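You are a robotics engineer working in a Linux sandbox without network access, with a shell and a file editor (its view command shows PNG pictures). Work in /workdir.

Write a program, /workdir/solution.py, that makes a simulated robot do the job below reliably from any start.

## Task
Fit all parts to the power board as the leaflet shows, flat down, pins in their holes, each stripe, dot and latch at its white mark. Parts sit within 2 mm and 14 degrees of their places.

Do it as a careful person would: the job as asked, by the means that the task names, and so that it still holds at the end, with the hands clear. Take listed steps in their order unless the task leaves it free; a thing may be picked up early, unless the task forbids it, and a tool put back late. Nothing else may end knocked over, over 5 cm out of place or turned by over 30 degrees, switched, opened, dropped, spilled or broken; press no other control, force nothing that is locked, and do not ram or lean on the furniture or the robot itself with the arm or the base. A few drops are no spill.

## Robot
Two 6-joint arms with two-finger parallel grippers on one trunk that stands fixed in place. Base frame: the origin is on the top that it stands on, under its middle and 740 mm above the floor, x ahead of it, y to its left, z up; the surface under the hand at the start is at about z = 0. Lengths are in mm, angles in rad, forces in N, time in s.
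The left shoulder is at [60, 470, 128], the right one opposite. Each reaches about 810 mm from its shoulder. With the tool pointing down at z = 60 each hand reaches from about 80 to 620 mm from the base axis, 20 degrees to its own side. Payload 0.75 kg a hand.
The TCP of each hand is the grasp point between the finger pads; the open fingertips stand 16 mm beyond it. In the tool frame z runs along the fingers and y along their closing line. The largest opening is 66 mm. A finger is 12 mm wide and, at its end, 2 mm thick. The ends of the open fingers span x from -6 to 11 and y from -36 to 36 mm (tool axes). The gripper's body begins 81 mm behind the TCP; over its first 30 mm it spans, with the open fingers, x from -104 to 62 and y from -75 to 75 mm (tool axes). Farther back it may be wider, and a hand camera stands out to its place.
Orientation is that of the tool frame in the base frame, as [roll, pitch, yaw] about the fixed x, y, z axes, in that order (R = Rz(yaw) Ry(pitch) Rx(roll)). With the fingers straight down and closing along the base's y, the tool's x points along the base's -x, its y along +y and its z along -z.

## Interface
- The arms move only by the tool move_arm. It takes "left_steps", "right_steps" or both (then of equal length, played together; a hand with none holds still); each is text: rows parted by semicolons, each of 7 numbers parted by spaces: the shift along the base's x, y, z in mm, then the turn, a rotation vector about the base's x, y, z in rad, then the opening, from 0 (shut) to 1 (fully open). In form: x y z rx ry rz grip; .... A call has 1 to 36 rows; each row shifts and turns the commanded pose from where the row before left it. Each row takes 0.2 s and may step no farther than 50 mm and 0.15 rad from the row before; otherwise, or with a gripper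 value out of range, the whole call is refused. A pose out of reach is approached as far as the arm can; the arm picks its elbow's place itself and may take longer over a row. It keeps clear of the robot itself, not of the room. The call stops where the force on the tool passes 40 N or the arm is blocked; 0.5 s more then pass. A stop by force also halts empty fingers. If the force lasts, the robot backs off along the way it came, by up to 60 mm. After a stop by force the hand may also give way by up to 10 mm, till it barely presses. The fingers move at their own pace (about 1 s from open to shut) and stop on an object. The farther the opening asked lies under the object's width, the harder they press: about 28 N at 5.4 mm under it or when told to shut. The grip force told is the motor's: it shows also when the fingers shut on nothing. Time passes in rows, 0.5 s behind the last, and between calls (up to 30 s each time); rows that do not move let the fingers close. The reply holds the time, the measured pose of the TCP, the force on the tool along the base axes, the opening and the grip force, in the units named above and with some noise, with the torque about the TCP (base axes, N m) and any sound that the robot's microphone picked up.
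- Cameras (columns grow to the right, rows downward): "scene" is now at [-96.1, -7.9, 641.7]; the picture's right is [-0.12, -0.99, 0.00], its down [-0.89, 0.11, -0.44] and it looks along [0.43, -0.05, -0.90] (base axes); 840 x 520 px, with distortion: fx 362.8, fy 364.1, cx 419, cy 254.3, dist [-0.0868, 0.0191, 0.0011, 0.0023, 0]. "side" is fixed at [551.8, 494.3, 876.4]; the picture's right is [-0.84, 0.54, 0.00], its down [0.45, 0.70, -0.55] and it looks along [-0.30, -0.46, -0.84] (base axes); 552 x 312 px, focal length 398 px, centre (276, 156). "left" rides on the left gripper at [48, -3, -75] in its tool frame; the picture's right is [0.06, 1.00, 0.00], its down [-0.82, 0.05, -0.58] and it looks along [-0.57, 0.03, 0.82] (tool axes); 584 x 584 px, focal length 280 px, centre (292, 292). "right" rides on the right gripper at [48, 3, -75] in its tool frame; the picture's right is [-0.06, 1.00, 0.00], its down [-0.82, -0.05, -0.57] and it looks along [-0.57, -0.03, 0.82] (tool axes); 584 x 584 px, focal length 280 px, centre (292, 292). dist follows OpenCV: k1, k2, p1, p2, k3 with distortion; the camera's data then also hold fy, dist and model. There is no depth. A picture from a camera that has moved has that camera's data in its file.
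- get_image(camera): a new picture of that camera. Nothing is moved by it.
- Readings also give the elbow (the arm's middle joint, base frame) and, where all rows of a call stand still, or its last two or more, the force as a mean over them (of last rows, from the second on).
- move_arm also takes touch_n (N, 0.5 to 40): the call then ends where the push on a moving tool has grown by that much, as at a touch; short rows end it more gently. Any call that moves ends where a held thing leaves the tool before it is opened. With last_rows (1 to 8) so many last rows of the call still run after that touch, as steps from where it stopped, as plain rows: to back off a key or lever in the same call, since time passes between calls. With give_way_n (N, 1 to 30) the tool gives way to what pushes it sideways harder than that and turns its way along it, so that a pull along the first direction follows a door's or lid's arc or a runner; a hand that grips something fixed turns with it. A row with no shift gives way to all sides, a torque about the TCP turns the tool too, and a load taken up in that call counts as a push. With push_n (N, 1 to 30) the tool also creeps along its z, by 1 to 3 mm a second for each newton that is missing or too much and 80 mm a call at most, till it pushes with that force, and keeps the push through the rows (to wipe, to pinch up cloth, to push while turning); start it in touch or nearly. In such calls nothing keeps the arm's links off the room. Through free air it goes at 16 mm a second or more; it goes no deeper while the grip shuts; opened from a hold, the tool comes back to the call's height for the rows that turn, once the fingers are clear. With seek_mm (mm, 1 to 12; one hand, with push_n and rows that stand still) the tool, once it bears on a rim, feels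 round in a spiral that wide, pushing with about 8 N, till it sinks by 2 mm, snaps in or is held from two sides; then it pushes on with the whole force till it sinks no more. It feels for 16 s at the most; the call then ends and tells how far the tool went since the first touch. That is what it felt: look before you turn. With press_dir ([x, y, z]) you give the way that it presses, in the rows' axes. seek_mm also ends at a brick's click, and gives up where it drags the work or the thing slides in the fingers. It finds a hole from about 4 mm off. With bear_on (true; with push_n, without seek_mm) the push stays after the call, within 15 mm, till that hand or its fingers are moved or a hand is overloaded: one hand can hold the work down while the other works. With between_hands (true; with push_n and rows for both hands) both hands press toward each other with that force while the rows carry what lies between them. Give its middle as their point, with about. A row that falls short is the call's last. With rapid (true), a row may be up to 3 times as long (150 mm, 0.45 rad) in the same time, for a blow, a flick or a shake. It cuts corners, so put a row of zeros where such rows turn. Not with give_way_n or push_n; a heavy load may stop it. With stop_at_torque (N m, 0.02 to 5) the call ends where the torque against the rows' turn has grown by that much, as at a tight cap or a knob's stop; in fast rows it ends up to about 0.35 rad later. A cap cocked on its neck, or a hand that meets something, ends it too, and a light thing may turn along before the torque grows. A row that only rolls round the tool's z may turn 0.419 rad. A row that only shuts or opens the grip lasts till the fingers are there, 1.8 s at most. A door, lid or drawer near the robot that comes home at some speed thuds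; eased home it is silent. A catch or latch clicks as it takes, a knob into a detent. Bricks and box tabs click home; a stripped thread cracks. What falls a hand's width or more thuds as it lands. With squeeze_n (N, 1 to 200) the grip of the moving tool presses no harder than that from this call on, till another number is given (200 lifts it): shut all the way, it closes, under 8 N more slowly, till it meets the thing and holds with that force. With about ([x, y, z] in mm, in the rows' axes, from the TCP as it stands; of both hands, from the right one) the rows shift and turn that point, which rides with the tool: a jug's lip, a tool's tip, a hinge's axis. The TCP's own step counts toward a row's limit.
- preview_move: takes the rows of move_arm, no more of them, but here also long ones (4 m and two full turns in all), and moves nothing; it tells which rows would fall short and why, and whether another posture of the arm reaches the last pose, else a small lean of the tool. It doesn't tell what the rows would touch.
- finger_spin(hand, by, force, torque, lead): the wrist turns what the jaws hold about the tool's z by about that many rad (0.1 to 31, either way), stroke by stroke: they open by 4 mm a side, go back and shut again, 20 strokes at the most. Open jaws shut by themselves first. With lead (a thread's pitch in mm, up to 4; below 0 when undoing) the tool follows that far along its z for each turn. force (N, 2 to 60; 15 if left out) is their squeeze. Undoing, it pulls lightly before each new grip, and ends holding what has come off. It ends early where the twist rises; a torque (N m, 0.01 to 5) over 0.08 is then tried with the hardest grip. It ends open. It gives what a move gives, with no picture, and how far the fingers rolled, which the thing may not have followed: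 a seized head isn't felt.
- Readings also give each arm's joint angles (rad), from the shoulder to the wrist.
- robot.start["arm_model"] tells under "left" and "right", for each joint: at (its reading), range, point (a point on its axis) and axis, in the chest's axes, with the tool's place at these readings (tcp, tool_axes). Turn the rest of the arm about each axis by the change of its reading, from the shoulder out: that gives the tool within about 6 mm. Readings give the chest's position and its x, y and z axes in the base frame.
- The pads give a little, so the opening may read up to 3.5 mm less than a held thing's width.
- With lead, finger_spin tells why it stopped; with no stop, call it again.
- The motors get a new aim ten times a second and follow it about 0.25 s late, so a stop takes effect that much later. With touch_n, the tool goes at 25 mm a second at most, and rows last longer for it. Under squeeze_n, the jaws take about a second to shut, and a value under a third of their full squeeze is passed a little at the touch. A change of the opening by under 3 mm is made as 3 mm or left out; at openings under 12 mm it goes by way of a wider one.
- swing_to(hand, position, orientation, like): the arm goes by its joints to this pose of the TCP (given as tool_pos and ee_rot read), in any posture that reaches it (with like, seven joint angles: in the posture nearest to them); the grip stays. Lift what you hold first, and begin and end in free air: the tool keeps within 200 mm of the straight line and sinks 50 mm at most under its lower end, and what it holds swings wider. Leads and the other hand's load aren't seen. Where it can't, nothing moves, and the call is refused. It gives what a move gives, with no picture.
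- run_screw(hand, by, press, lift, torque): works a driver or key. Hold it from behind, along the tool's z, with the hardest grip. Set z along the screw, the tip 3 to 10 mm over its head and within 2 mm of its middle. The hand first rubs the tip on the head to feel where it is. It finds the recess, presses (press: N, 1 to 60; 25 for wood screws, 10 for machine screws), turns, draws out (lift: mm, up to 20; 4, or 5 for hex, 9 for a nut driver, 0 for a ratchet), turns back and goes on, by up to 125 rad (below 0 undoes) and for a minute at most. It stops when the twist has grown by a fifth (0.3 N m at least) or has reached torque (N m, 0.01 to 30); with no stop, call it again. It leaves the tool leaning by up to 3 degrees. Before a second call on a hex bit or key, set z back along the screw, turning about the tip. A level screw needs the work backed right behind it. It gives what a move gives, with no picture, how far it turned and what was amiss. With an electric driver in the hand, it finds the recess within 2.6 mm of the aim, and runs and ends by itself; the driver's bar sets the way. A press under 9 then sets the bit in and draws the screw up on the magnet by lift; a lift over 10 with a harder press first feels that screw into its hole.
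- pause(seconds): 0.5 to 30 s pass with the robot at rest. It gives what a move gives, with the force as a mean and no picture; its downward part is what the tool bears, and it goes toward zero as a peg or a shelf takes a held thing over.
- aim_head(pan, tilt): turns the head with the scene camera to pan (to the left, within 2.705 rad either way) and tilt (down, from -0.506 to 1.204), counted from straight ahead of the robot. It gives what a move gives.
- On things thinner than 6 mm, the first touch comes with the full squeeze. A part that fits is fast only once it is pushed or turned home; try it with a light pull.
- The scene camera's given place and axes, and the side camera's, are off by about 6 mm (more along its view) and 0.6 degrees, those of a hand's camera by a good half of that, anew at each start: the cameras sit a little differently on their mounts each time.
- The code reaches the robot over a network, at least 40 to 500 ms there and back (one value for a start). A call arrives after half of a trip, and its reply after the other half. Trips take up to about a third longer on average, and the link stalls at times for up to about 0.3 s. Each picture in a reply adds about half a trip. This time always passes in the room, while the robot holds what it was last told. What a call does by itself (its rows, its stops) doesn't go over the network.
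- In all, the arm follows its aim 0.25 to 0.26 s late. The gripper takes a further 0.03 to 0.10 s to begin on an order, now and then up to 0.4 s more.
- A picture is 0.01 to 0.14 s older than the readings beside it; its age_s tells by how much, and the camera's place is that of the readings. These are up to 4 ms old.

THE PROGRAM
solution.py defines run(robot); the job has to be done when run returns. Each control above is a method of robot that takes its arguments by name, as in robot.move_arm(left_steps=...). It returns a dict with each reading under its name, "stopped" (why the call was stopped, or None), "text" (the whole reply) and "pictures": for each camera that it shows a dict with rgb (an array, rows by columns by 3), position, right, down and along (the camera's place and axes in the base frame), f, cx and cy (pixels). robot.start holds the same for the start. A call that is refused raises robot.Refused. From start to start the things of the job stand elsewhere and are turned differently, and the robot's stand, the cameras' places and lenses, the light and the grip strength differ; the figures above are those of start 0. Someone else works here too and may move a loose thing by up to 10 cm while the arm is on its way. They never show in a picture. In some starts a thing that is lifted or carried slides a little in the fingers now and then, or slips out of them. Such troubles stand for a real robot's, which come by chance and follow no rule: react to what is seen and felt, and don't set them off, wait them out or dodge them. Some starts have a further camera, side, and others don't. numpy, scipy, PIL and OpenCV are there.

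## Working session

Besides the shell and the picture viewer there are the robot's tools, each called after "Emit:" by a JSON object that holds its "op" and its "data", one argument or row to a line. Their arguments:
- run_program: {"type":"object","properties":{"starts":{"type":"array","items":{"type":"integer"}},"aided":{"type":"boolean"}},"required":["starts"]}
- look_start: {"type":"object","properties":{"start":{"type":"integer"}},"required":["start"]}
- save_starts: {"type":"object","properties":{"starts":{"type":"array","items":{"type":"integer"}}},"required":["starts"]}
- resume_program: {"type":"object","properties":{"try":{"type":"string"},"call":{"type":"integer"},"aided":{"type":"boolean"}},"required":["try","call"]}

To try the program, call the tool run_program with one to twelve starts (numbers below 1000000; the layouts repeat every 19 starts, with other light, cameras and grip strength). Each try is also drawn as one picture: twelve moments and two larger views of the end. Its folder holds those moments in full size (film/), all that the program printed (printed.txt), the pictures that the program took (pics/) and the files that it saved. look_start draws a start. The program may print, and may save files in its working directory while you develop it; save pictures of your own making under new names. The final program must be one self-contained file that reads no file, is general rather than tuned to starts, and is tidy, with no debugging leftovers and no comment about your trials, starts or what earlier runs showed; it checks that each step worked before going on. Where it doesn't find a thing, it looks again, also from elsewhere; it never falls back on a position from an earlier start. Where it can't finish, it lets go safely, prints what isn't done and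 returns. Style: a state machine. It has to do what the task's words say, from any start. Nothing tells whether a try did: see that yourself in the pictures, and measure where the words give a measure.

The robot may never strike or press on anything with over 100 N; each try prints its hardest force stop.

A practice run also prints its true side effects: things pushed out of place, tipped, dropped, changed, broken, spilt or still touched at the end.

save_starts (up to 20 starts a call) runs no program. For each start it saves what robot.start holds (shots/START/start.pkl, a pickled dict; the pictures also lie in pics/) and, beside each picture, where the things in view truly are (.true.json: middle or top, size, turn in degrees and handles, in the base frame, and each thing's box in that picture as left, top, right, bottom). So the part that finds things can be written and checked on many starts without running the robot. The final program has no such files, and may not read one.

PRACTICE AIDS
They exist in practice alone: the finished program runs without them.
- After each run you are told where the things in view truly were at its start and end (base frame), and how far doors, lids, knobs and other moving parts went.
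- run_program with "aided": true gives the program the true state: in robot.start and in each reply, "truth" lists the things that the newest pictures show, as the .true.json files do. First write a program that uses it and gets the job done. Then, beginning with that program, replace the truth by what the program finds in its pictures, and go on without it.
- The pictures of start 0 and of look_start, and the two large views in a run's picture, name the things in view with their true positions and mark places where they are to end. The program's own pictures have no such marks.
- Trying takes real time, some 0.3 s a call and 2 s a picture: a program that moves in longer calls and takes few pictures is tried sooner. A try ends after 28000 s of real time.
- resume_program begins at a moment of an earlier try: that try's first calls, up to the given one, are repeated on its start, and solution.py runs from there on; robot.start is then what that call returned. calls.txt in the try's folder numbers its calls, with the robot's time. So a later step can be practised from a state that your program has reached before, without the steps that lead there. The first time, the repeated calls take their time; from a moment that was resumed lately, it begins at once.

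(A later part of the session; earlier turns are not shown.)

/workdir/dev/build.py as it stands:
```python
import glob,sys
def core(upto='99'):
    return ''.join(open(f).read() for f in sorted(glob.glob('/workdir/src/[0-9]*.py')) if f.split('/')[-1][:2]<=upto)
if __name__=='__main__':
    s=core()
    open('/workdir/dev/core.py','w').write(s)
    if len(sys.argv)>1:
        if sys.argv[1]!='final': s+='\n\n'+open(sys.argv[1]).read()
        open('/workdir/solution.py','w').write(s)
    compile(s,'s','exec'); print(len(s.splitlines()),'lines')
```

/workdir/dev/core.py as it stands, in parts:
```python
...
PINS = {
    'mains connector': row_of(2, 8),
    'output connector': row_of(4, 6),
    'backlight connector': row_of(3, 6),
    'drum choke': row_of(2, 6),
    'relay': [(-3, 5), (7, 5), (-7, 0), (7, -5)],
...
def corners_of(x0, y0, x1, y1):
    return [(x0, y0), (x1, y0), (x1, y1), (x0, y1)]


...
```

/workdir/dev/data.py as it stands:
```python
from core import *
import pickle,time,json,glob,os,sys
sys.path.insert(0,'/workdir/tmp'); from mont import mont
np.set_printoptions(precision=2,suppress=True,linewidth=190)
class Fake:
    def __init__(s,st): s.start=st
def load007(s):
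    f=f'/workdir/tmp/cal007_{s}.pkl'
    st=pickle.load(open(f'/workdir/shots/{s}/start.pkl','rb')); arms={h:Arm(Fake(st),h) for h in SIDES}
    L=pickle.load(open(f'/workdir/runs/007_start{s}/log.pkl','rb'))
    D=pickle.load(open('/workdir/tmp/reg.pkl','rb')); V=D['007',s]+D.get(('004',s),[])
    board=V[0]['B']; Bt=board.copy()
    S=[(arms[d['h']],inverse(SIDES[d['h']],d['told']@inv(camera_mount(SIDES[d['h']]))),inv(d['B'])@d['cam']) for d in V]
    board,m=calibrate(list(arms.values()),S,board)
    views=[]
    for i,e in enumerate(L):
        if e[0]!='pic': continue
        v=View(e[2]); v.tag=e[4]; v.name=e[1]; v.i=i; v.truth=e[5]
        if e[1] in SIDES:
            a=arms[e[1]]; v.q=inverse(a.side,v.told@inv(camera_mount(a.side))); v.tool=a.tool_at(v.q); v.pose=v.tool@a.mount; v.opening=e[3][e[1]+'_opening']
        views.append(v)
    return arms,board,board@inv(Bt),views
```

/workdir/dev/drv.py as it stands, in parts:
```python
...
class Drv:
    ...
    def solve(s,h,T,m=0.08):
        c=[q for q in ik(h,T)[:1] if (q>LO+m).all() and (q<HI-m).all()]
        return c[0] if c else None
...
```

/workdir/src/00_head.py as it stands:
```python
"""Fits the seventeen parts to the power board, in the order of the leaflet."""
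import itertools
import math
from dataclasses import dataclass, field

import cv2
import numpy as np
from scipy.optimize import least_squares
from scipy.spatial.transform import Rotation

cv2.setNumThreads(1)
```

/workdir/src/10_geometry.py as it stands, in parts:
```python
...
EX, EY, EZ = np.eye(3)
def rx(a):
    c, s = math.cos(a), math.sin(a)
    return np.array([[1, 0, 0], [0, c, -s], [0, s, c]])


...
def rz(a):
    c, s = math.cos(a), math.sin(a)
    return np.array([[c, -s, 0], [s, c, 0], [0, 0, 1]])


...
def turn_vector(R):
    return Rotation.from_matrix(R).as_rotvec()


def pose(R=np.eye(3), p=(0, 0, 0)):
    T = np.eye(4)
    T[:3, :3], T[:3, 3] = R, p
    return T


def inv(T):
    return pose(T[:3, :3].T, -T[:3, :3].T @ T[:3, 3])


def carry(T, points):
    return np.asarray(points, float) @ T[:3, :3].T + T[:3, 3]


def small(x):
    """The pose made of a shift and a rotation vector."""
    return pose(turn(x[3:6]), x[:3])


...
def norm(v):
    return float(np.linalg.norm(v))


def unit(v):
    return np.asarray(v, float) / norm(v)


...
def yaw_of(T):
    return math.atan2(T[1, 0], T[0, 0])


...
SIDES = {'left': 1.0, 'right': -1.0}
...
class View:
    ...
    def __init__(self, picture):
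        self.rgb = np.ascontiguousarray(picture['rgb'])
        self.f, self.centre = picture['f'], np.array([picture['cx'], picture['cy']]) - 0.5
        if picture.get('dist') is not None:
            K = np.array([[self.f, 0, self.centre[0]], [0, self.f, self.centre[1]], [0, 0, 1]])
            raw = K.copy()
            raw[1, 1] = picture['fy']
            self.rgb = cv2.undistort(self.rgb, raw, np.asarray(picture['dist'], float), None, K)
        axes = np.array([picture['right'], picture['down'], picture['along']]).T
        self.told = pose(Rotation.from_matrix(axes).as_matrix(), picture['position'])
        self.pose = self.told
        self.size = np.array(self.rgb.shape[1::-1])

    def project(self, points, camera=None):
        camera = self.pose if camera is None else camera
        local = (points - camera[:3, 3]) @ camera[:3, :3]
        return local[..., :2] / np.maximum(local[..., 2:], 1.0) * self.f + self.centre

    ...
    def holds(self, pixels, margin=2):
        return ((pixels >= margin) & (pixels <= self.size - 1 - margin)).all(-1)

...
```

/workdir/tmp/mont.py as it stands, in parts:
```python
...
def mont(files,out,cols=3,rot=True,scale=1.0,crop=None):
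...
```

View /workdir/tmp/a.png

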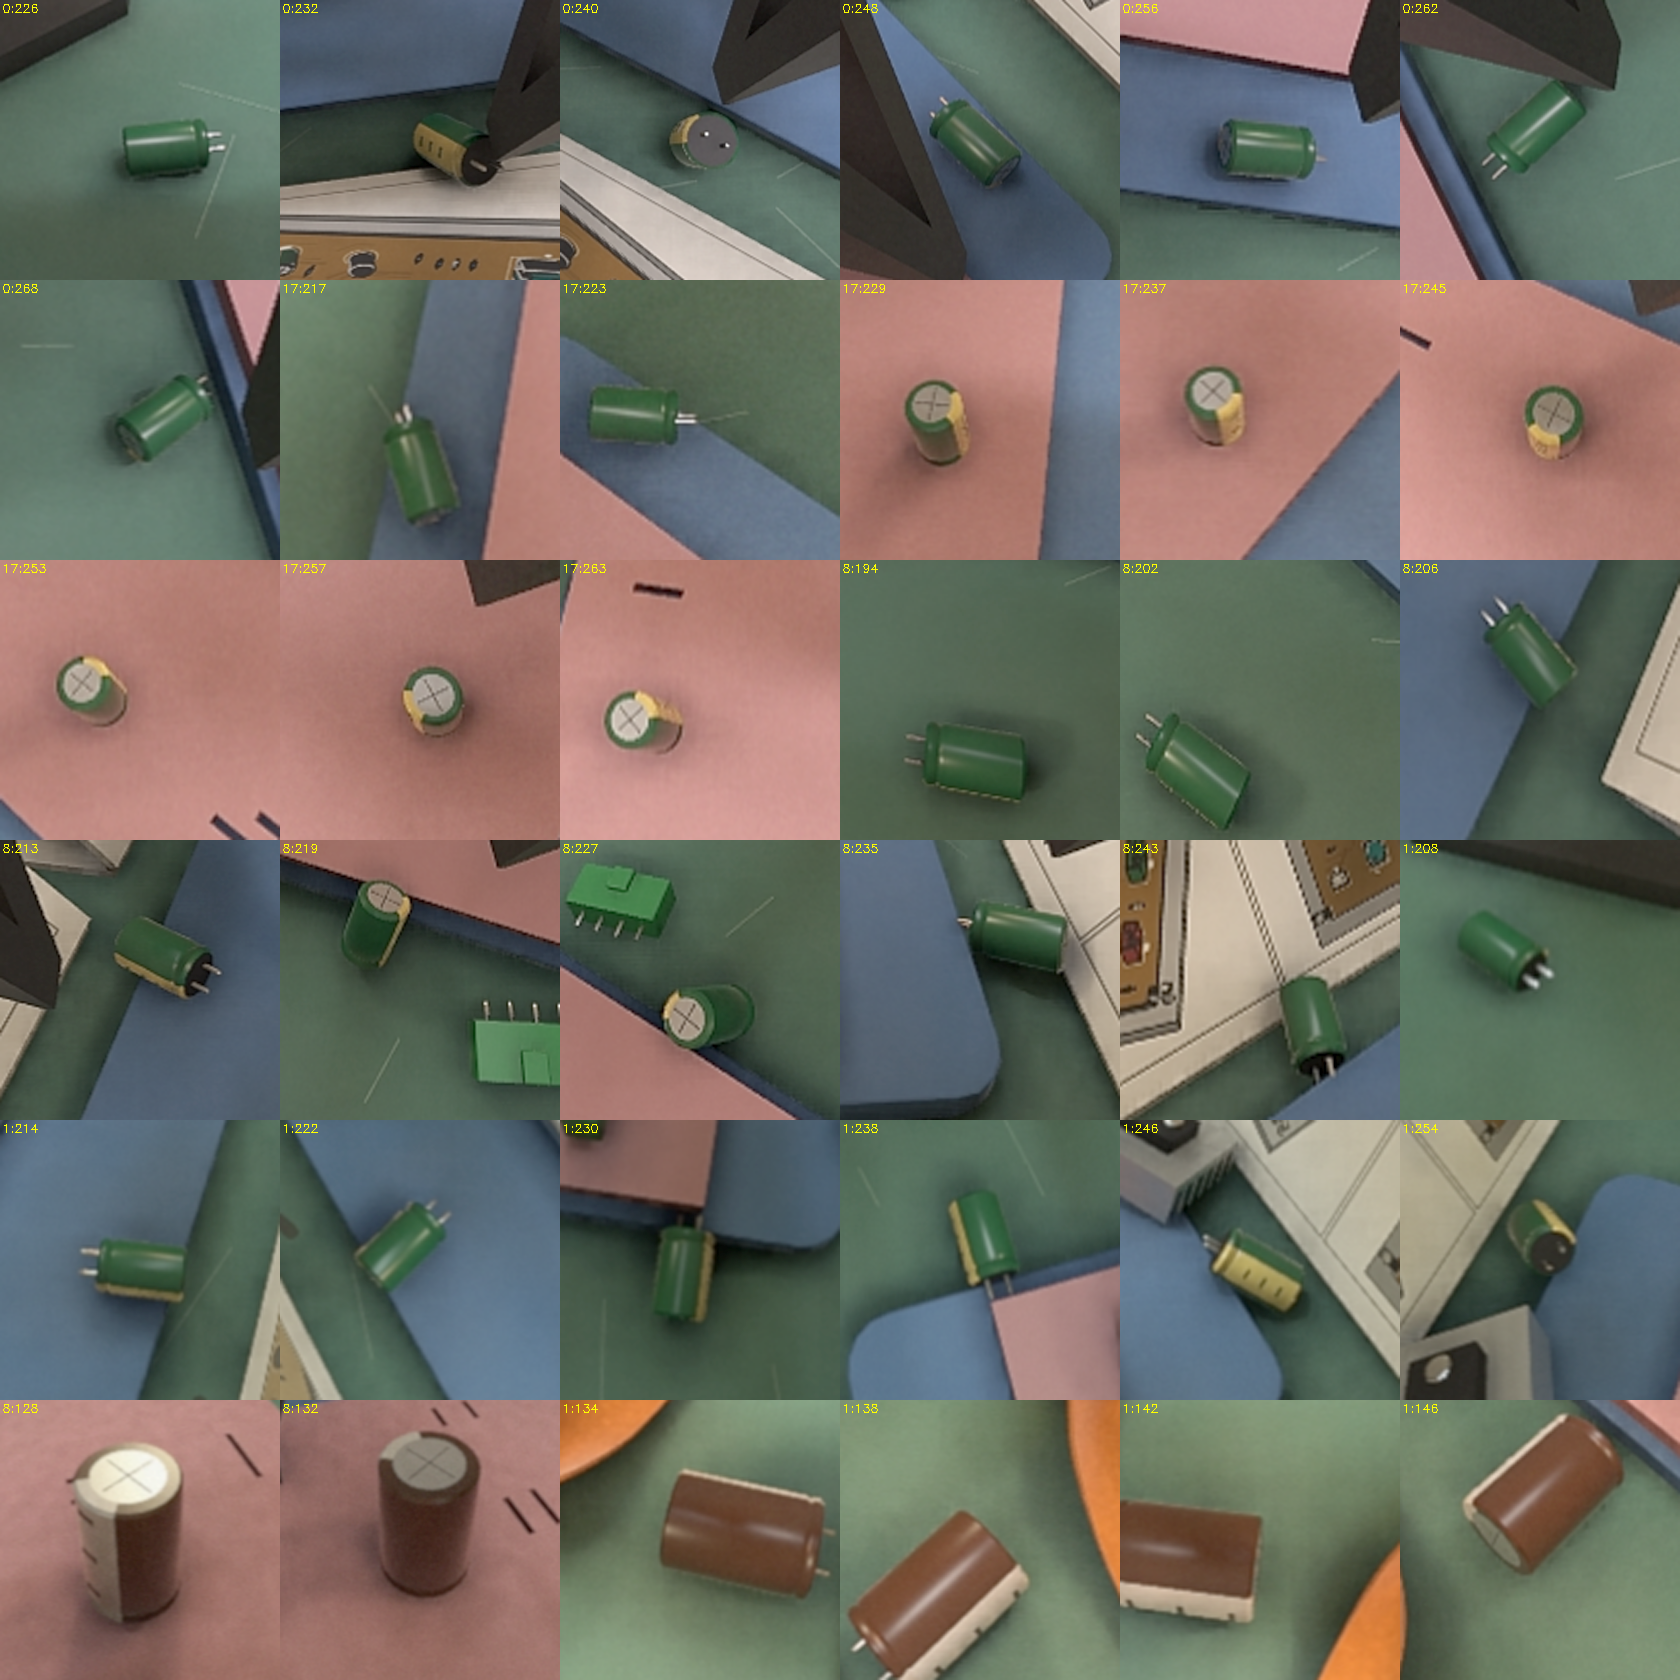

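```bash
cd /workdir/src
cat > 30_parts.py <<'EOF'


# ---------------------------------------------------------------- the parts' shapes

PIN_LENGTH = 4.0


@dataclass
class Solid:
    """A convex solid between two rings of corners, with the colours of its sides and ends."""
    low: np.ndarray
    high: np.ndarray
    sides: list
    ends: tuple
    smooth: bool = False

    def faces(self):
        """Corners, outward normal and colour of each side, then of the two ends."""
        middle = (self.low + self.high).mean(0) / 2
        rings = [np.array([self.low[k - 1], self.low[k], self.high[k], self.high[k - 1]])
                 for k in range(len(self.low))] + [self.low, self.high]
        for ring, colour in zip(rings, [*self.sides, *self.ends]):
            normal = unit(np.cross(ring[1] - ring[0], ring[2] - ring[1]))
            yield ring, normal * np.sign(normal @ (ring[0] - middle)), colour


def prism(outline, low, high, colour, axis=2, ends=None, smooth=False):
    rings = [np.insert(np.array(outline, float), axis, level, axis=1) for level in (low, high)]
    sides = [colour] * len(outline) if isinstance(colour, str) else colour
    return Solid(*rings, sides, ends or (sides[0], sides[0]), smooth)


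def box(x0, x1, y0, y1, z0, z1, colour):
    return prism(corners_of(x0, y0, x1, y1), z0, z1, colour)


def drum(centre, radius, low, high, colour, axis=2, ends=None, count=24):
    angles = (np.arange(count) + 0.5) * 2 * np.pi / count
    outline = np.add(centre, radius * (1 + 3 / count ** 2) * np.c_[np.cos(angles), np.sin(angles)])
    return prism(outline, low, high, colour, axis, ends, smooth=True)


class Blocker:
    """Tells where rays meet a set of solids."""

    def __init__(self, solids):
        faces = [list(solid.faces()) for solid in solids]
        self.normals = np.array([n for group in faces for _, n, _ in group], np.float32)
        self.levels = np.array([n @ ring[0] for group in faces for ring, n, _ in group], np.float32)
        self.firsts = np.cumsum([0] + [len(group) for group in faces[:-1]])

    def entries(self, origins, directions):
        """How far along each ray it enters a solid first; infinite where it meets none."""
        room = self.levels - origins.astype(np.float32) @ self.normals.T
        rate = directions.astype(np.float32) @ self.normals.T + np.float32(1e-9)
        reach = room / rate
        enter = np.maximum.reduceat(np.where(rate < 0, reach, 0), self.firsts, axis=1).clip(0)
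        leave = np.minimum.reduceat(np.where(rate > 0, reach, np.inf), self.firsts, axis=1)
        return np.where(enter < leave, enter, np.inf).min(1)

    def inside(self, points):
        depth = points @ self.normals.T - self.levels
        return (np.maximum.reduceat(depth, self.firsts, axis=1) < 0).any(1)


def spread_directions(count):
    k = np.arange(count) + 0.5
    z, angle = 1 - 2 * k / count, k * 2.399963
    return np.c_[np.sqrt(1 - z * z) * np.cos(angle), np.sqrt(1 - z * z) * np.sin(angle), z]


class Shape:
    """A kind of part, with its pins down from z = 0, as samples of its faces, edges and pins."""
    DIRECTIONS = spread_directions(150)

    def __init__(self, kind, solids, half, is_round=False, two_way=False):
        self.kind, self.round, self.two_way = kind, is_round, two_way
        self.low, self.high = np.array(half[0], float), np.array(half[1], float)
        self.middle, self.size = (self.low + self.high) / 2, self.high - self.low
        self.radius = norm(self.size) / 2 + 1
        self.blocker = Blocker(solids)
        self.pins = np.array([(x, y, z) for x, y in PINS[kind] for z in (-1.0, -1.8, -2.6, -3.2)])
        tips = [(x, y, -PIN_LENGTH) for x, y in PINS[kind]]
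        self.hull = np.vstack([ring for solid in solids for ring in (solid.low, solid.high)] + [tips])
        self.hull = self.hull[ConvexHull(self.hull).vertices]
        self.bulk = Blocker(solids + [box(x - 0.6, x + 0.6, y - 0.6, y + 0.6, -PIN_LENGTH, 0, 'metal')
                                      for x, y in PINS[kind]])
        self.sample_faces(solids, max(1.0, self.radius / 16))
        self.sample_edges(solids, max(1.0, self.radius / 16))
        self.few = np.random.default_rng(0).choice(len(self.dots), 220, p=self.areas / self.areas.sum())
        self.shown = np.array([self.seen(self.dots[self.few], self.normals[self.few], 1e4 * direction)
                               for direction in self.DIRECTIONS], np.float32)
        self.shown *= self.areas.sum() / len(self.few)

    def sample_faces(self, solids, pitch):
        samples = []
        for ring, normal, colour in (face for solid in solids for face in solid.faces()):
            u = unit(ring[1] - ring[0])
            axes = np.array([u, np.cross(normal, u)])
            flat = ((ring - ring[0]) @ axes.T).astype(np.float32)
            low, span = flat.min(0), np.ptp(flat, axis=0)
            if span.min() < 0.3:
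                continue
            counts = np.maximum(1, np.round(span / pitch)).astype(int)
            for cell in np.ndindex(*counts):
                at = low + (np.array(cell) + 0.5) * span / counts
                if len(ring) == 4 or cv2.pointPolygonTest(flat, tuple(at), False) > 0:
                    samples.append((ring[0] + at @ axes, normal, np.prod(span / counts), colour))
        dots, normals, areas, colours = (np.array(column) for column in zip(*samples))
        free = ~self.blocker.inside(dots + 0.05 * normals)
        self.dots, self.normals, self.areas = dots[free], normals[free], areas[free]
        self.colours, self.paint = np.unique(colours[free], return_inverse=True)

    def sample_edges(self, solids, pitch):
        samples = []
        for solid in solids:
            faces, count = list(solid.faces()), len(solid.low)
            thin = norm(solid.high[0] - solid.low[0]) < 0.3
            for k in range(count):
                lines = [(solid.high[k - 1], solid.high[k], faces[k], faces[-1], False)]
                if not thin:
                    after = faces[(k + 1) % count]
                    lines += [(solid.low[k - 1], solid.low[k], faces[k], faces[-2], False),
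                              (solid.low[k], solid.high[k], faces[k], after,
                               solid.smooth and faces[k][2] == after[2])]
                for a, b, one, other, soft in lines:
                    steps = max(1, round(norm(b - a) / pitch))
                    samples += [(a + (b - a) * (t + 0.5) / steps, (b - a) / steps, one[1], other[1], soft,
                                 one[2] != other[2] or thin) for t in range(steps)]
        columns = [np.array(column) for column in zip(*samples)]
        at, _, one, other = columns[:4]
        free = ~(self.blocker.inside(at + 0.2 * one - 0.05 * other * ~columns[4][:, None])
                 & ~columns[5] & self.blocker.inside(at + 0.2 * other - 0.05 * one))
        self.edges, self.along, self.one, self.other, self.soft, self.painted = (c[free] for c in columns)

    def seen(self, points, normals, eye):
        """How squarely each point faces the eye; 0 where it is hidden."""
        toward = eye - points
        toward /= np.linalg.norm(toward, axis=1, keepdims=True)
        facing = (toward * normals).sum(1).clip(0)
        front = facing > 0
        facing[front] *= np.isinf(self.blocker.entries(points[front] + 0.15 * normals[front], toward[front]))
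        return facing

    def outline(self, eye):
        """The edge samples that show from the eye, and which of them are outer or painted edges."""
        toward = eye - self.edges
        a, b = (toward * self.one).sum(1) > 0, (toward * self.other).sum(1) > 0
        index = np.flatnonzero((a != b) | (a & ~self.soft))
        lifted = self.edges[index] + 0.12 * (self.one + self.other)[index]
        index = index[np.isinf(self.blocker.entries(lifted, toward[index]))]
        return index, ((a != b) | self.painted)[index]

    def look_alikes(self):
        """Turns about its middle that leave its outline much the same."""
        if self.round:
            turns = [rx(flip) @ rz(spin) for flip in (0, np.pi) for spin in np.arange(12) * np.pi / 6]
        else:
            turns = [R for R in np.round(Rotation.create_group('O').as_matrix())
                     if np.abs(np.abs(R) @ self.size / self.size - 1).max() < 0.45]
        return [pose(R, self.middle - R @ self.middle) for R in turns]


def connector(kind, length, colour):
    x = length / 2
    solids = [box(-x, x, -5, 5, 0, 14, colour), box(-3, 3, 5, 7, 7, 13.5, colour),
              box(1.3 - x, x - 1.3, -3.7, 3.7, 14, 14.1, 'dark ' + colour)]
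    return Shape(kind, solids, ((-x, -5, 0), (x, 5, 14)))


def capacitor(kind, radius, height, colour, stripe):
    sleeve = [stripe if abs(k - 12) <= 2 else colour for k in range(24)]
    body = drum((0, 0), radius, 0, height, sleeve, ends=('black', colour))
    rim = body.high[9:15, :2]
    solids = [body, drum((0, 0), 0.74 * radius, height, height + 0.15, 'metal'),
              prism([*rim, 0.74 * rim[-1], 0.74 * rim[0]], height, height + 0.1, stripe)]
    return Shape(kind, solids, ((-radius, -radius, 0), (radius, radius, height)), is_round=True)


def transformer(kind, size, colour, dot):
    x, y, z = size[0] / 2, size[1] / 2, size[2]
    coil = [(sx * 0.68 * x, level) for sx, level in ((-1, 0.16 * z), (1, 0.16 * z), (1, z - 1.5))]
    coil += [(0.68 * x - 1.5, z), (1.5 - 0.68 * x, z), (-0.68 * x, z - 1.5)]
    solids = [box(-0.8 * x, 0.8 * x, -y, y, 0, 0.16 * z, 'black'),
              prism(coil, 2 - y, y - 2, colour, axis=1),
              box(-x, x, -0.42 * y, 0.42 * y, 0.16 * z, 0.8 * z, 'ferrite'),
              box(-x - 0.1, x + 0.1, -0.3 * y, 0.3 * y, 0.16 * z, 0.8 * z + 0.1, colour),
              drum(dot, 1.9, z, z + 0.1, 'white', count=10)]
    solids += [box(-0.8 * x, 0.8 * x, s * (y - 0.5) - 0.5, s * (y - 0.5) + 0.5, 0.16 * z, 0.66 * z, 'black')
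               for s in (-1, 1)]
    return Shape(kind, solids, ((-x, -y, 0), (x, y, z)))


def make_shapes():
    choke = [box(-11, 11, -8.5, 8.5, 0, 3, 'black'), box(-11.1, 11.1, -2.2, 2.2, 19, 22, 'ferrite')]
    choke += [box(x - 0.5, x + 0.5, -8, 8, 3, 19.5, 'black') for x in (-9.5, 0, 9.5)]
    choke += [box(x - 0.6, x + 0.6, -2.2, 2.2, 3, 19, 'ferrite') for x in (-10.5, 10.5)]
    choke += [drum((0, 11.2), 7.2, x, x + 8.5, 'copper', axis=0, count=12) for x in (-9, 0.5)]
    sink = [box(-17, 17, -3.5, -1.5, 0, 33, 'aluminium'), box(-8, 8, -8.5, -3.5, 4, 24, 'black'),
            drum((0, 19), 2.7, -8.5, -8.7, 'metal', axis=1, count=10)]
    sink += [box(x - 0.65, x + 0.65, -1.5, 8.5, 0, 33, 'aluminium') for x in np.linspace(-16.35, 16.35, 7)]
    shapes = [
        connector('mains connector', 16, 'cream'),
        connector('output connector', 26, 'green'),
        connector('backlight connector', 20, 'red'),
        Shape('drum choke', [drum((0, 0), 6.3, 0, 16, 'black')], ((-6.5, -6.5, 0), (6.5, 6.5, 16)),
              is_round=True, two_way=True),
        Shape('relay', [box(-9.5, 9.5, -8, 8, 0, 16, 'blue'), box(-8.7, -5.2, -6.5, 6.5, 16, 16.1, 'white')],
              ((-9.5, -8, 0), (9.5, 8, 16))),
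        Shape('line choke', choke, ((-11, -8.5, 0), (11, 8.5, 22)), two_way=True),
        Shape('film capacitor', [box(-13, 13, -5.5, 5.5, 0, 20, 'yellow')], ((-13, -5.5, 0), (13, 5.5, 20)),
              two_way=True),
        transformer('large transformer', (32, 30, 26), 'amber', (-6, -8)),
        transformer('small transformer', (20, 20, 18), 'teal', (-3.5, -4.5)),
        capacitor('small capacitor', 6.5, 22, 'leaf', 'gold'),
        capacitor('bulk capacitor', 12.5, 40, 'brown', 'cream'),
        Shape('heat sink', sink, ((-17, -3.5, 0), (17, 8.5, 33))),
    ]
    return {shape.kind: shape for shape in shapes}
EOF
cat > 35_colours.py <<'EOF'


# ---------------------------------------------------------------- colours

BOARD_BROWN = np.array([165.0, 122.0, 68.0])
# A surface's usual RGB in a picture balanced on the board's brown, and how much its brightness varies.
PALETTE = {
    'cream': ((190, 180, 160), 0.3), 'dark cream': ((80, 72, 62), 0.4),
    'green': ((42, 115, 50), 0.3), 'dark green': ((12, 38, 15), 0.4),
    'red': ((160, 42, 32), 0.3), 'dark red': ((60, 10, 8), 0.4),
    'black': ((34, 31, 29), 0.35), 'ferrite': ((55, 53, 50), 0.35),
    'blue': ((24, 64, 125), 0.3), 'white': ((215, 205, 190), 0.25),
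    'yellow': ((190, 150, 25), 0.3), 'amber': ((175, 130, 15), 0.3),
    'copper': ((100, 38, 12), 0.4), 'teal': ((28, 100, 88), 0.3),
    'leaf': ((30, 70, 38), 0.3), 'gold': ((160, 135, 70), 0.3),
    'brown': ((72, 40, 28), 0.3), 'metal': ((150, 145, 138), 0.45),
    'aluminium': ((125, 118, 112), 0.55),
    'table': ((66, 98, 72), 0.3), 'mat': ((60, 82, 112), 0.3), 'foam': ((175, 112, 108), 0.25),
    'paper': ((200, 192, 180), 0.3), 'board': ((165, 122, 68), 0.25), 'cloth': ((180, 92, 40), 0.3),
}
TONE_BINS, TONE_STEP, TONE_LOW = (20, 56, 56), np.array([0.16, 0.06, 0.06]), np.array([2.7, -1.5, -2.0])


def tones(rgb):
    """Logarithms of the brightness, of red over green and of blue over green."""
    logs = np.log(np.asarray(rgb, np.float32) + 12)
    return np.stack([logs.mean(-1), logs[..., 0] - logs[..., 1], logs[..., 2] - logs[..., 1]], -1)


def tone_bins(rgb):
    cells = np.clip(((tones(rgb) - TONE_LOW) / TONE_STEP).astype(int), 0, np.array(TONE_BINS) - 1)
    return np.ravel_multi_index(np.moveaxis(cells, -1, 0), TONE_BINS)


def tone_shares(rgb, blur=(0.7, 0.6, 0.6)):
    counts = np.bincount(tone_bins(rgb).ravel(), minlength=np.prod(TONE_BINS)).astype(np.float32)
    return gaussian_filter(counts.reshape(TONE_BINS), blur).ravel() / max(1, counts.sum())


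@functools.cache
def likelihood(colour):
    """How often a surface shows each tone, under shade, gloss, noise and an unsure balance."""
    rgb, spread = PALETTE[colour]
    rng, count = np.random.default_rng(0), 60000
    shade = np.exp(rng.normal(0, spread, (count, 1)) + rng.normal(0, 0.04, (count, 3))) * rgb
    gloss = rng.exponential(1, (count, 1)) * np.where(rng.random((count, 1)) < 0.2, 45, 12)
    shown = (shade ** 2.2 + gloss ** 2.2) ** (1 / 2.2) + rng.normal(0, 2, (count, 3))
    return tone_shares(np.clip(shown, 0, 255 * np.exp(rng.normal(0, 0.1, (count, 1)))))


@functools.cache
def backdrop():
    return sum(likelihood(colour) for colour in ('table', 'mat', 'foam', 'paper')) / 4
EOF
cat > 40_vision.py <<'EOF'


# ---------------------------------------------------------------- finding a part's pose

FINGER_X, FINGER_TIP = 2.5, 16.0


def finger(sign, opening, length=72.0):
    """The wedge of a finger in the tool frame."""
    rings = []
    for back in (0.0, length):
        half, inner, outer = 5.5 + 0.33 * back, opening / 2 + 0.07 * back, opening / 2 + 2 + 0.28 * back
        rings.append(np.array([(x, sign * y, FINGER_TIP - back) for x, y in
                               corners_of(FINGER_X - half, inner, FINGER_X + half, outer)]))
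    return Solid(*rings, ['black'] * 4, ('black', 'black'))


def finger_mask(view, margin):
    """The pixels that the view's own hand may cover."""
    mask = np.zeros(view.rgb.shape[:2], np.uint8)
    if view.tool is not None:
        for sign in (-1, 1):
            wedge = finger(sign, view.opening)
            root = wedge.high * [0.9, 1, 1] + [0, 0, -10]
            for corners in ((wedge.low, wedge.high), (wedge.high, root)):
                pixels = view.project(carry(view.tool, np.vstack(corners))).clip(-3000, 3000)
                cv2.fillConvexPoly(mask, cv2.convexHull(pixels.round().astype(np.int32)), 1)
        mask[int(0.93 * len(mask)):] = 1
    return cv2.dilate(mask, np.ones((2 * margin + 1,) * 2, np.uint8)) > 0


class Patch:
    """The piece of a view round a part, and the odds of each of the part's colours in it."""

    def __init__(self, view, shape, centre, slack, held=False):
        self.view, self.shape, self.eye = view, shape, view.pose[:3, 3]
        self.scale = view.f / ((centre - self.eye) @ view.pose[:3, 2])
        middle, inner = view.project(centre), (shape.radius + slack) * self.scale
        half = int(inner + 12 * self.scale)
        self.corner = np.round(middle).astype(int) - half
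        pixels = (self.corner + np.mgrid[:2 * half + 1, :2 * half + 1][::-1].transpose(1, 2, 0)).astype(np.float32)
        rgb = cv2.remap(view.rgb, pixels, None, cv2.INTER_NEAREST, borderMode=cv2.BORDER_REPLICATE) * view.gain
        covered = cv2.remap(finger_mask(view, 3).astype(np.uint8), pixels, None, cv2.INTER_NEAREST) > 0
        self.valid = (view.holds(pixels) & (~covered | held)).astype(np.float32)
        self.fingers = Blocker([finger(s, view.opening + 0.5) for s in (-1, 1)]) if held else None
        self.image = cv2.GaussianBlur(np.sqrt(rgb + 10).astype(np.float32), (0, 0), 0.6)
        rgb = cv2.GaussianBlur(rgb.astype(np.float32), (0, 0), 0.5)
        around = rgb[(np.linalg.norm(pixels - middle, axis=2) > inner) & (self.valid > 0)]
        other = (0.5 * tone_shares(around) + 0.3 * tone_shares(around[:, None] * [[0.8], [0.62], [0.45]])
                 + 0.2 * backdrop() + 4e-6)
        bins = tone_bins(rgb)
        self.odds = np.array([np.log((likelihood(colour)[bins] + 2e-6) / other[bins]).clip(-3, 3)
                              for colour in shape.colours], np.float32)
        self.any = self.odds.max(0) * self.valid
        self.odds = (0.7 * self.odds + 0.3 * self.any) * self.valid

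    def pixels(self, points):
        return self.view.project(points) - self.corner

    def read(self, image, pixels):
        return cv2.remap(image, np.atleast_3d(pixels).astype(np.float32), None, cv2.INTER_LINEAR)

    def clear(self, points):
        """Which points are in the picture and not behind the fingers that hold the part."""
        clear = self.read(self.valid, self.pixels(points)[None])[0] > 0.99
        if self.fingers:
            local, eye = carry(inv(self.view.tool), points), carry(inv(self.view.tool), self.eye)
            clear &= np.isinf(self.fingers.entries(local + 0.01 * (eye - local), eye - local))
        return clear

    def rough_scores(self, turns, places):
        """How well the part's colours fit, for many poses at once."""
        shape, camera = self.shape, self.view.pose
        toward = np.einsum('nji,nj->ni', turns, self.eye - places - turns @ shape.middle)
        shown = shape.shown[np.argmax(toward @ shape.DIRECTIONS.T, axis=1)]
        local = (camera[:3, :3].T @ turns).astype(np.float32) @ shape.dots[shape.few].T.astype(np.float32)
        local += ((places - self.eye) @ camera[:3, :3])[:, :, None].astype(np.float32)
        x, y = (np.clip(local[:, k] / local[:, 2] * self.view.f + float(self.view.centre[k] - self.corner[k] + 0.5),
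                        0, len(self.valid) - 1).astype(np.int32) for k in (0, 1))
        return (self.odds[shape.paint[shape.few], y, x] * shown).sum(1)

    def features(self, T, reach):
        """The edges and pins that show at the pose T, and how strong such a line is across each."""
        shape, eye = self.shape, carry(inv(T), self.eye)
        index, outer = shape.outline(eye)
        pins = shape.pins[np.isinf(shape.blocker.entries(shape.pins, eye - shape.pins))]
        points = carry(T, np.vstack([shape.edges[index], pins]))
        along = np.vstack([shape.along[index], np.tile(EZ, (len(pins), 1))]) @ T[:3, :3].T
        is_pin = np.arange(len(points)) >= len(index)
        pixels = self.pixels(points)
        along = self.pixels(points + along) - pixels
        length = np.linalg.norm(along, axis=1) + 1e-6
        across = along[:, ::-1] * [1, -1] / length[:, None]
        weight = length / self.scale * np.r_[np.where(outer, 1, 0.4), np.full(len(pins), 2.0)] * self.clear(points)
        beside = max(2, round(2.4 * self.scale))
        steps = 0.5 * np.arange(-reach - beside, reach + beside + 1)
        profile = self.read(self.image, pixels[:, None] + steps[:, None] * across[:, None])
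        count = 2 * reach + 1

        def shifted(by):
            return profile[:, beside + by:beside + by + count]

        edge = np.linalg.norm(shifted(2) - shifted(-2), axis=2)
        ridge = np.sqrt(((shifted(0) - shifted(beside)) * (shifted(0) - shifted(-beside))).sum(2).clip(0))
        return points, across, weight, is_pin, np.where(is_pin[:, None], ridge, edge)

    def score(self, T):
        """How well colours, edges and pins fit at the pose T, and the area (mm2) that shows."""
        shape = self.shape
        dots = carry(T, shape.dots)
        shown = shape.seen(shape.dots, shape.normals, carry(inv(T), self.eye)) * shape.areas * self.clear(dots)
        pixels = self.pixels(dots)[None]
        odds = np.array([self.read(odds, pixels)[0] for odds in self.odds])[shape.paint, np.arange(len(dots))]
        _, _, weight, is_pin, strength = self.features(T, 1)
        lines = np.minimum(strength.max(1) / np.where(is_pin, 1.2, 1.0), 1) - 0.4
        return shown @ odds + 4 * weight @ (lines * np.where(is_pin, 2, 1)), shown.sum()


def snap(patches, T, doubt=(5, 5, 5, 0.5, 0.5, 0.5), reaches=(2.0, 1.2, 0.8, 0.6)):
    """Pulls the pose T onto the edges and pins in the patches; doubt is in the part's own axes."""
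    shape, x = patches[0].shape, np.zeros(6)
    start, back = T @ pose(p=shape.middle), pose(p=-shape.middle)
    for reach in reaches:
        A, b, w = [], [], []
        for patch in patches:
            steps = max(3, round(2 * reach * patch.scale))
            points, across, weight, _, strength = patch.features(T, steps)
            offsets = np.arange(-steps, steps + 1)
            peaks = (strength[:, 1:-1] >= strength[:, :-2]) & (strength[:, 1:-1] > strength[:, 2:])
            merit = peaks * np.sqrt(strength[:, 1:-1]) * np.exp(-0.7 * (offsets[1:-1] / steps) ** 2)
            best, rows = merit.argmax(1) + 1, np.arange(len(points))
            before, top, after = (strength[rows, best + k] for k in (-1, 0, 1))
            found = offsets[best] + 0.5 * (before - after) / np.minimum(before - 2 * top + after, -1e-6)
            here, pixels = start @ small(x), patch.pixels(points)
            shifts = [np.broadcast_to(axis, points.shape) for axis in here[:3, :3].T]
            shifts += [np.cross(axis, points - here[:3, 3]) for axis in here[:3, :3].T]
            A.append(np.array([((patch.pixels(points + 1e-3 * s) - pixels) * across).sum(1) for s in shifts]).T
                     * 1e3 / patch.scale)
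            b.append(0.5 * found.clip(-steps, steps) / patch.scale)
            w.append(weight * peaks.any(1) * np.minimum(top, 1.5) ** 2)
        A, b, w = np.vstack(A), np.concatenate(b), np.concatenate(w)
        stiff, step = 1 / np.square(doubt), np.zeros(6)
        for width in (1.0, 0.6, 0.35, 0.25):
            trust = w / (1 + ((A @ step - b) / (width * reach)) ** 2) ** 2
            step = np.linalg.solve(A.T * trust @ A + np.diag(stiff), A.T * trust @ b - stiff * x)
        x += step
        T = start @ small(x) @ back
    return T


@dataclass
class Fit:
    pose: np.ndarray
    score: float
    quality: float  # the score for each mm2 that shows
    lead: float = 0.0  # over the best pose that is turned otherwise


def judge(patches, T):
    score, area = np.sum([patch.score(T) for patch in patches], axis=0)
    return Fit(T, score, score / max(area, 30))


def climb(patches, turns, middles, rounds, rng, tries=16):
    """Lets each of these poses wander to where the colours fit better."""
    offset, rows = patches[0].shape.middle, np.arange(len(turns))
    for shift, angle in rounds:
        spins = rng.normal(0, angle, (len(rows), tries, 3))
        shifts = rng.normal(0, shift, (len(rows), tries, 3))
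        spins[:, :tries // 4 + 1], shifts[:, -tries // 4:], shifts[:, 0] = 0, 0, 0
        new_turns = Rotation.from_rotvec(spins.reshape(-1, 3)).as_matrix() @ np.repeat(turns, tries, 0)
        new_middles = (middles[:, None] + shifts).reshape(-1, 3)
        scores = sum(p.rough_scores(new_turns, new_middles - new_turns @ offset) for p in patches)
        best = rows * tries + scores.reshape(-1, tries).argmax(1)
        turns, middles, scores = new_turns[best], new_middles[best], scores[best]
    order = np.argsort(-scores)
    return turns[order], middles[order], scores[order]


def turned_by(shape, A, B, spin=True):
    """The angle between two poses of a part, leaving out what makes no difference to it."""
    if shape.round and not spin:
        return math.acos(np.clip(A[:3, 2] @ B[:3, 2], -1, 1))
    return min(norm(turn_vector(A[:3, :3].T @ B[:3, :3] @ rz(a))) for a in (0, np.pi)[:1 + shape.two_way])


def middle_in(patches, centre, slack):
    """The point near centre round which the part's colours gather in all patches."""
    steps = np.arange(-slack, slack + 0.1, 1.5)
    grid = centre + np.stack(np.meshgrid(steps, steps, np.arange(-6, 6.1, 1.5)), -1).reshape(len(steps), -1, 3)
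    votes = sum(p.read(cv2.GaussianBlur(p.any.clip(-1), (0, 0), 0.35 * p.shape.radius * p.scale), p.pixels(grid))
                for p in patches)
    return grid.reshape(-1, 3)[votes.argmax()]


def locate(views, shape, centre, slack, keep=8):
    """The pose of a part that lies within slack of centre, turned in any way."""
    rng = np.random.default_rng(0)
    centre = middle_in([Patch(view, shape, centre, slack) for view in views], centre, slack)
    patches = [Patch(view, shape, centre, 3) for view in views]
    turns = Rotation.random(1500, random_state=0).as_matrix()
    scores = sum(p.rough_scores(turns, centre - turns @ shape.middle) for p in patches)
    turns = turns[np.argsort(-scores)[:60]]
    turns, middles, _ = climb(patches, turns, np.tile(centre, (60, 1)), [(2, 0.2), (1.5, 0.15), (1, 0.1)], rng)
    turns, middles, _ = climb(patches, turns[:12], middles[:12], [(0.8, 0.1), (0.5, 0.06), (0.4, 0.04)], rng)
    best = snap(patches, pose(turns[0], middles[0] - turns[0] @ shape.middle))
    others = np.array([best @ alike for alike in shape.look_alikes()])
    turns, middles, _ = climb(patches, np.r_[turns[:4], others[:, :3, :3]],
                              np.r_[middles[:4], others[:, :3, :3] @ shape.middle + others[:, :3, 3]],
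                              [(0.8, 0.06), (0.5, 0.04), (0.3, 0.03)], rng)
    starts = []
    for R, middle in zip(turns, middles):
        T = pose(R, middle - R @ shape.middle)
        if all(turned_by(shape, T, other) > 0.4 for other in starts):
            starts.append(T)
    fits = sorted((judge(patches, snap(patches, T)) for T in starts[:keep]), key=lambda fit: -fit.score)
    rivals = [fit.score for fit in fits if turned_by(shape, fit.pose, fits[0].pose, spin=False) > 0.6]
    fits[0].lead = (fits[0].score - max(rivals, default=0)) / len(views)
    return fits[0]
EOF
python3 - <<'EOF'
import re
p='/workdir/src/00_head.py'; s=open(p).read()
s=s.replace('import itertools','import functools\nimport itertools').replace('from scipy.optimize','from scipy.ndimage import gaussian_filter\nfrom scipy.optimize').replace('from scipy.spatial.transform','from scipy.spatial import ConvexHull\nfrom scipy.spatial.transform')
open(p,'w').write(s)
p='/workdir/src/10_geometry.py'; s=open(p).read()
s=s.replace("        self.pose = self.told\n","        self.pose, self.gain, self.tool, self.opening = self.told, np.ones(3), None, 0.0\n")
open(p,'w').write(s)
EOF
cd ../dev; export PYTHONPATH=.:$PYTHONPATH; python3 build.py
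cat >> data.py <<'EOF'
def gains(views,board):
    rng=np.random.default_rng(0); brown=carry(board,np.c_[rng.uniform(-115,115,300),rng.uniform(-70,70,300),np.zeros(300)])
    for h in SIDES:
        A=[]
        for v in views:
            if v.tag=='calib' and v.name==h:
                u=v.project(brown); ok=v.holds(u)&(u[:,1]<240); A.append(v.rgb[u[ok,1].round().astype(int),u[ok,0].round().astype(int)])
        g=BOARD_BROWN/np.median(np.vstack(A),0)
        for v in views:
            if v.name==h: v.gain=g
def groups007(s):
    arms,board,W,views=load007(s); gains(views,board); G={}
    for v in views:
        if isinstance(v.tag,tuple): G.setdefault((v.tag[0],tuple(v.tag[1])),[]).append(v)
    return [(n.replace(' 2','').replace('bulk','bulk capacitor'),carry(W,p),V) for (n,p),V in G.items()]
def overlay(v,shape,T,size=200,half=None,text='',lines=True):
    c=carry(T,shape.middle); u=v.project(c); sc=v.f/((c-v.pose[:3,3])@v.pose[:3,2]); half=half or shape.radius+5
    k=size/(2*half*sc); M=np.array([[-k,0,size/2+k*u[0]],[0,-k,size/2+k*u[1]]])
    im=cv2.warpAffine(v.rgb[:,:,::-1],M,(size,size),flags=cv2.INTER_CUBIC); im=(255*np.clip(im*v.gain[::-1]/255.,0,1)**0.7).astype(np.uint8)
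    f=lambda p: np.round((v.project(carry(T,p))@M[:,:2].T+M[:,2])*16).astype(int)
    if lines:
        eye=carry(inv(T),v.pose[:3,3]); idx,outer=shape.outline(eye)
        for p in f(shape.edges[idx]): cv2.circle(im,tuple(p),10,(255,0,255),-1,cv2.LINE_AA,4)
        pins=shape.pins[np.isinf(shape.blocker.entries(shape.pins,eye-shape.pins))]
        for p in f(pins): cv2.circle(im,tuple(p),10,(0,0,255),-1,cv2.LINE_AA,4)
    cv2.putText(im,text,(2,11),0,.38,(0,255,255))
    return im
EOF
cat > ../tmp/f1.py <<'EOF'
from data import *
t=time.time(); SH=make_shapes(); print('shapes',time.time()-t,{k[:8]:(len(s.dots),len(s.edges),len(s.look_alikes())) for k,s in SH.items()})
out=[]
for s in (1,8,17,0):
    ims=[]
    for kind,c,V in groups007(s):
        sh=SH[kind]; t=time.time()
        V=[v for v in V if v.holds(v.project(c),20)]
        f=locate(V,sh,c,15 if kind in('heat sink','bulk capacitor') else 8); T=f.pose
        print(s,kind,len(V),'q %.2f lead %.0f'%(f.quality,f.lead),carry(T,sh.middle-[0,0,2])-c,'tilt %.1f'%np.degrees(np.arccos(T[2,2])),'yaw %.1f'%np.degrees(yaw_of(T)),'low %.1f'%carry(T,sh.hull)[:,2].min(),'%.1fs'%(time.time()-t))
        out.append((s,kind,T,f.quality))
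        ims+=[overlay(v,sh,T,text=f'{kind[:9]} {f.quality:.1f}') for v in V]+[np.zeros((200,200,3),np.uint8)]*(4-len(V))
    mont(ims,f'../tmp/fit{s}.png',8,rot=False)
pickle.dump(out,open('../tmp/fits.pkl','wb'))
EOF
python3 ../tmp/f1.py
```

```text
986 lines
shapes 0.5549519062042236 {'mains co': (1075, 256, 16), 'output c': (1511, 312, 8), 'backligh': (1263, 280, 12), 'drum cho': (1042, 480, 24), 'relay': (1744, 236, 24), 'line cho': (2363, 954, 24), 'film cap': (1582, 200, 8), 'large tr': (2150, 702, 24), 'small tr': (2049, 678, 24), 'small ca': (1345, 668, 24), 'bulk cap': (1427, 693, 24), 'heat sin': (2973, 1070, 8)}
1 mains connector 4 q 4.09 lead 22 [-0.86  0.21  1.21] tilt 70.2 yaw -108.3 low -0.2 0.3s
1 relay 4 q 2.09 lead 167 [-0.25  0.14 -0.12] tilt 3.0 yaw -78.0 low -0.4 0.3s
1 film capacitor 4 q 2.44 lead 1 [ 0.79 -0.08 -0.41] tilt 52.2 yaw 71.0 low -2.1 0.2s
1 film capacitor 4 q 2.85 lead 23 [-0.41 -0.15  3.28] tilt 179.2 yaw -179.8 low 13.1 0.2s
1 line choke 4 q 2.63 lead 666 [-0.17 -0.04  1.33] tilt 0.7 yaw -89.2 low 11.2 0.5s
1 small transformer 4 q 2.19 lead 48 [-0.56 -1.05 -0.04] tilt 8.0 yaw -114.9 low 8.9 0.4s
1 large transformer 4 q 2.56 lead 74 [ 0.24  0.04 -0.3 ] tilt 5.3 yaw 144.7 low 7.4 0.4s
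1 heat sink 4 q 1.59 lead 98 [-1.36 -2.11 -1.89] tilt 162.9 yaw -76.7 low 2.3 0.5s
1 bulk capacitor 4 q 2.68 lead 83 [  6.44 -17.63  -0.59] tilt 90.7 yaw -177.7 low -1.4 0.3s
1 output connector 4 q 2.08 lead 61 [-1.14 -0.02  0.06] tilt 0.7 yaw -89.4 low 9.0 0.3s
1 backlight connector 4 q 3.45 lead 14 [-0.26  0.44  1.31] tilt 72.9 yaw -167.5 low -0.1 0.3s
1 drum choke 4 q 2.78 lead 76 [ 0.21 -0.08 -0.35] tilt 103.7 yaw -108.5 low 6.2 0.2s
1 small capacitor 2 q 2.50 lead 21 [-0.39 -0.11 -1.65] tilt 91.0 yaw 19.8 low -1.4 0.2s
1 small capacitor 4 q 2.37 lead 72 [-0.1   0.42 -1.57] tilt 95.8 yaw -74.3 low 4.6 0.3s
1 small capacitor 4 q 2.95 lead 122 [-0.62 -0.06 -1.1 ] tilt 102.7 yaw 179.5 low -2.3 0.3s
1 small capacitor 4 q 1.92 lead 515 [-0.3  -0.49 -0.13] tilt 120.2 yaw 70.8 low -0.3 0.3s
1 heat sink 4 q 0.19 lead 93 [ 7.87 -4.65 -3.62] tilt 129.8 yaw -148.2 low -8.7 0.4s
8 mains connector 4 q 3.66 lead 35 [-0.35 -0.68  1.36] tilt 101.8 yaw -87.4 low 1.6 0.2s
8 relay 2 q 2.94 lead 186 [-1.7  -2.47 -0.54] tilt 6.0 yaw 27.3 low -1.3 0.1s
8 film capacitor 4 q 2.95 lead 79 [-1.13 -0.44  0.32] tilt 89.1 yaw -0.6 low 0.7 0.2s
8 film capacitor 4 q 3.33 lead 15 [-1.26  0.32  1.02] tilt 179.3 yaw -174.4 low 0.9 0.2s
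8 line choke 4 q 2.69 lead 267 [0.53 0.19 0.64] tilt 63.4 yaw -81.8 low 0.6 0.3s
8 small transformer 4 q 3.19 lead 94 [-0.37  0.53  0.6 ] tilt 0.6 yaw -13.3 low 8.5 0.3s
8 large transformer 4 q 1.79 lead 25 [-1.45  0.12 -0.28] tilt 10.1 yaw 105.9 low 7.8 0.3s
8 heat sink 4 q 3.12 lead 280 [0.69 5.1  0.95] tilt 90.8 yaw -20.5 low -3.5 0.4s
8 bulk capacitor 4 q 1.95 lead 1583 [-1.89 -7.14 -1.67] tilt 3.5 yaw -24.1 low 6.1 0.3s
8 output connector 4 q 3.87 lead 5 [ 0.44 -0.43 -1.04] tilt 87.5 yaw -164.4 low -2.1 0.2s
8 backlight connector 3 q 3.43 lead 23 [ 0.44 -1.14  1.65] tilt 74.3 yaw 8.1 low 0.4 0.2s
8 drum choke 4 q 3.02 lead 46 [ 0.55 -0.52  0.27] tilt 121.8 yaw 109.6 low -4.3 0.2s
8 small capacitor 3 q 2.75 lead 104 [-0.3  -0.51 -1.45] tilt 92.5 yaw 13.6 low -1.5 0.2s
8 small capacitor 4 q 1.69 lead 96 [3.29 1.31 2.13] tilt 77.5 yaw -102.4 low 7.8 0.2s
8 small capacitor 4 q 3.06 lead 770 [ 0.37 -0.25 -2.39] tilt 31.4 yaw 172.6 low -2.5 0.2s
8 small capacitor 4 q 2.46 lead 34 [ 0.73 -0.28 -0.42] tilt 75.1 yaw -147.8 low 1.0 0.2s
8 heat sink 4 q -1.00 lead 135 [  4.   -26.71   6.68] tilt 48.1 yaw -97.8 low 12.5 0.4s
17 mains connector 4 q 3.43 lead 68 [-0.44  1.41 -0.42] tilt 0.7 yaw -179.7 low 9.5 0.2s
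17 relay 4 q 2.68 lead 151 [ 0.26 -0.44 -1.16] tilt 2.9 yaw 107.1 low -1.5 0.2s
17 film capacitor 4 q 3.12 lead 205 [-0.43 -0.4  -0.34] tilt 92.6 yaw -77.4 low 7.6 0.2s
17 film capacitor 4 q 2.36 lead 28 [-0.85  0.44 -0.28] tilt 0.4 yaw 0.4 low 9.7 0.2s
17 line choke 4 q 2.50 lead 634 [-0.48  0.26  1.13] tilt 1.5 yaw -90.0 low 11.0 0.3s
17 small transformer 4 q 2.90 lead 4 [-0.15  0.68  1.14] tilt 88.1 yaw 66.1 low 0.7 0.3s
17 large transformer 4 q 2.52 lead 168 [-0.45 -0.03 -0.03] tilt 4.1 yaw -90.1 low 9.2 0.3s
17 heat sink 4 q 2.57 lead 625 [-0.95  0.73 -1.96] tilt 90.2 yaw -92.2 low 8.9 0.4s
17 bulk capacitor 4 q 2.61 lead 51 [14.66 -2.47  0.56] tilt 91.0 yaw 2.3 low -0.4 0.3s
17 output connector 4 q 3.77 lead 70 [ 1.31 -0.29  1.44] tilt 92.8 yaw -5.6 low 2.7 0.2s
17 backlight connector 2 q 3.89 lead 4 [ 1.49 -0.95  1.09] tilt 76.1 yaw -162.9 low -0.1 0.1s
17 drum choke 4 q 1.63 lead 19 [-0.22 -0.07 -0.48] tilt 6.5 yaw -93.3 low 9.6 0.2s
17 small capacitor 4 q 2.23 lead 95 [ 0.1  -0.59 -2.62] tilt 99.1 yaw -145.2 low 2.9 0.2s
17 small capacitor 4 q 2.37 lead 501 [ 0.57 -0.08 -0.43] tilt 2.0 yaw -87.5 low 8.5 0.2s
17 small capacitor 4 q 2.39 lead 478 [ 0.51 -0.63 -1.63] tilt 5.3 yaw 0.6 low 8.3 0.2s
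17 small capacitor 4 q 2.29 lead 457 [ 1.73 -0.41 -1.5 ] tilt 3.3 yaw -35.3 low 8.4 0.2s
17 heat sink 4 q 1.36 lead 381 [ 2.66 -3.72  6.08] tilt 87.7 yaw 127.1 low 6.3 0.4s
0 mains connector 4 q 4.02 lead 42 [-0.07  0.07  1.31] tilt 66.2 yaw -56.8 low -0.3 0.2s
0 relay 2 q 2.57 lead 66 [ 0.27 -0.56  0.2 ] tilt 15.4 yaw -28.1 low -1.0 0.1s
0 film capacitor 4 q 2.89 lead 24 [ 0.02  0.32 -1.43] tilt 38.4 yaw -134.4 low 2.1 0.2s
0 film capacitor 4 q 2.96 lead 32 [-0.15  0.58 -0.2 ] tilt 37.7 yaw -1.7 low -0.9 0.2s
0 line choke 4 q 2.78 lead 629 [ 0.3  -0.04 -0.32] tilt 0.8 yaw -90.6 low 9.6 0.4s
0 small transformer 4 q 3.17 lead 96 [ 0.08 -0.04  0.26] tilt 1.2 yaw 89.9 low 10.1 0.4s
0 large transformer 4 q -3.23 lead 81 [ 9.7  -7.46  3.98] tilt 81.9 yaw -133.2 low 9.1 0.4s
0 heat sink 4 q 0.79 lead 175 [4.21 2.15 2.98] tilt 34.4 yaw 6.3 low 8.8 0.5s
0 bulk capacitor 4 q 2.32 lead 348 [-1.93 -7.02  4.51] tilt 107.2 yaw -119.3 low -0.0 0.3s
0 output connector 4 q 3.44 lead 6 [-0.91 -0.82  0.71] tilt 77.9 yaw 178.2 low 0.2 0.2s
0 backlight connector 3 q 3.27 lead 12 [ 0.13 -0.63  1.02] tilt 70.1 yaw -18.7 low -0.8 0.2s
0 drum choke 4 q 3.29 lead 97 [-0.55 -0.41  0.18] tilt 89.4 yaw 98.6 low 7.8 0.2s
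0 small capacitor 2 q 1.93 lead 137 [ 0.27  0.69 -0.82] tilt 91.0 yaw 9.3 low -0.5 0.1s
0 small capacitor 4 q 1.15 lead 211 [-0.27 -1.56 -2.48] tilt 178.6 yaw 60.5 low -2.7 0.2s
0 small capacitor 4 q 1.75 lead 70 [-0.46  0.27 -1.58] tilt 106.0 yaw -168.3 low 3.6 0.2s
0 small capacitor 4 q 1.85 lead 13 [-0.44  0.66  2.8 ] tilt 110.1 yaw -155.6 low -1.8 0.2s
0 heat sink 4 q 2.15 lead 161 [-9.01  1.58 -4.49] tilt 110.0 yaw 2.6 low -4.7 0.4s
```

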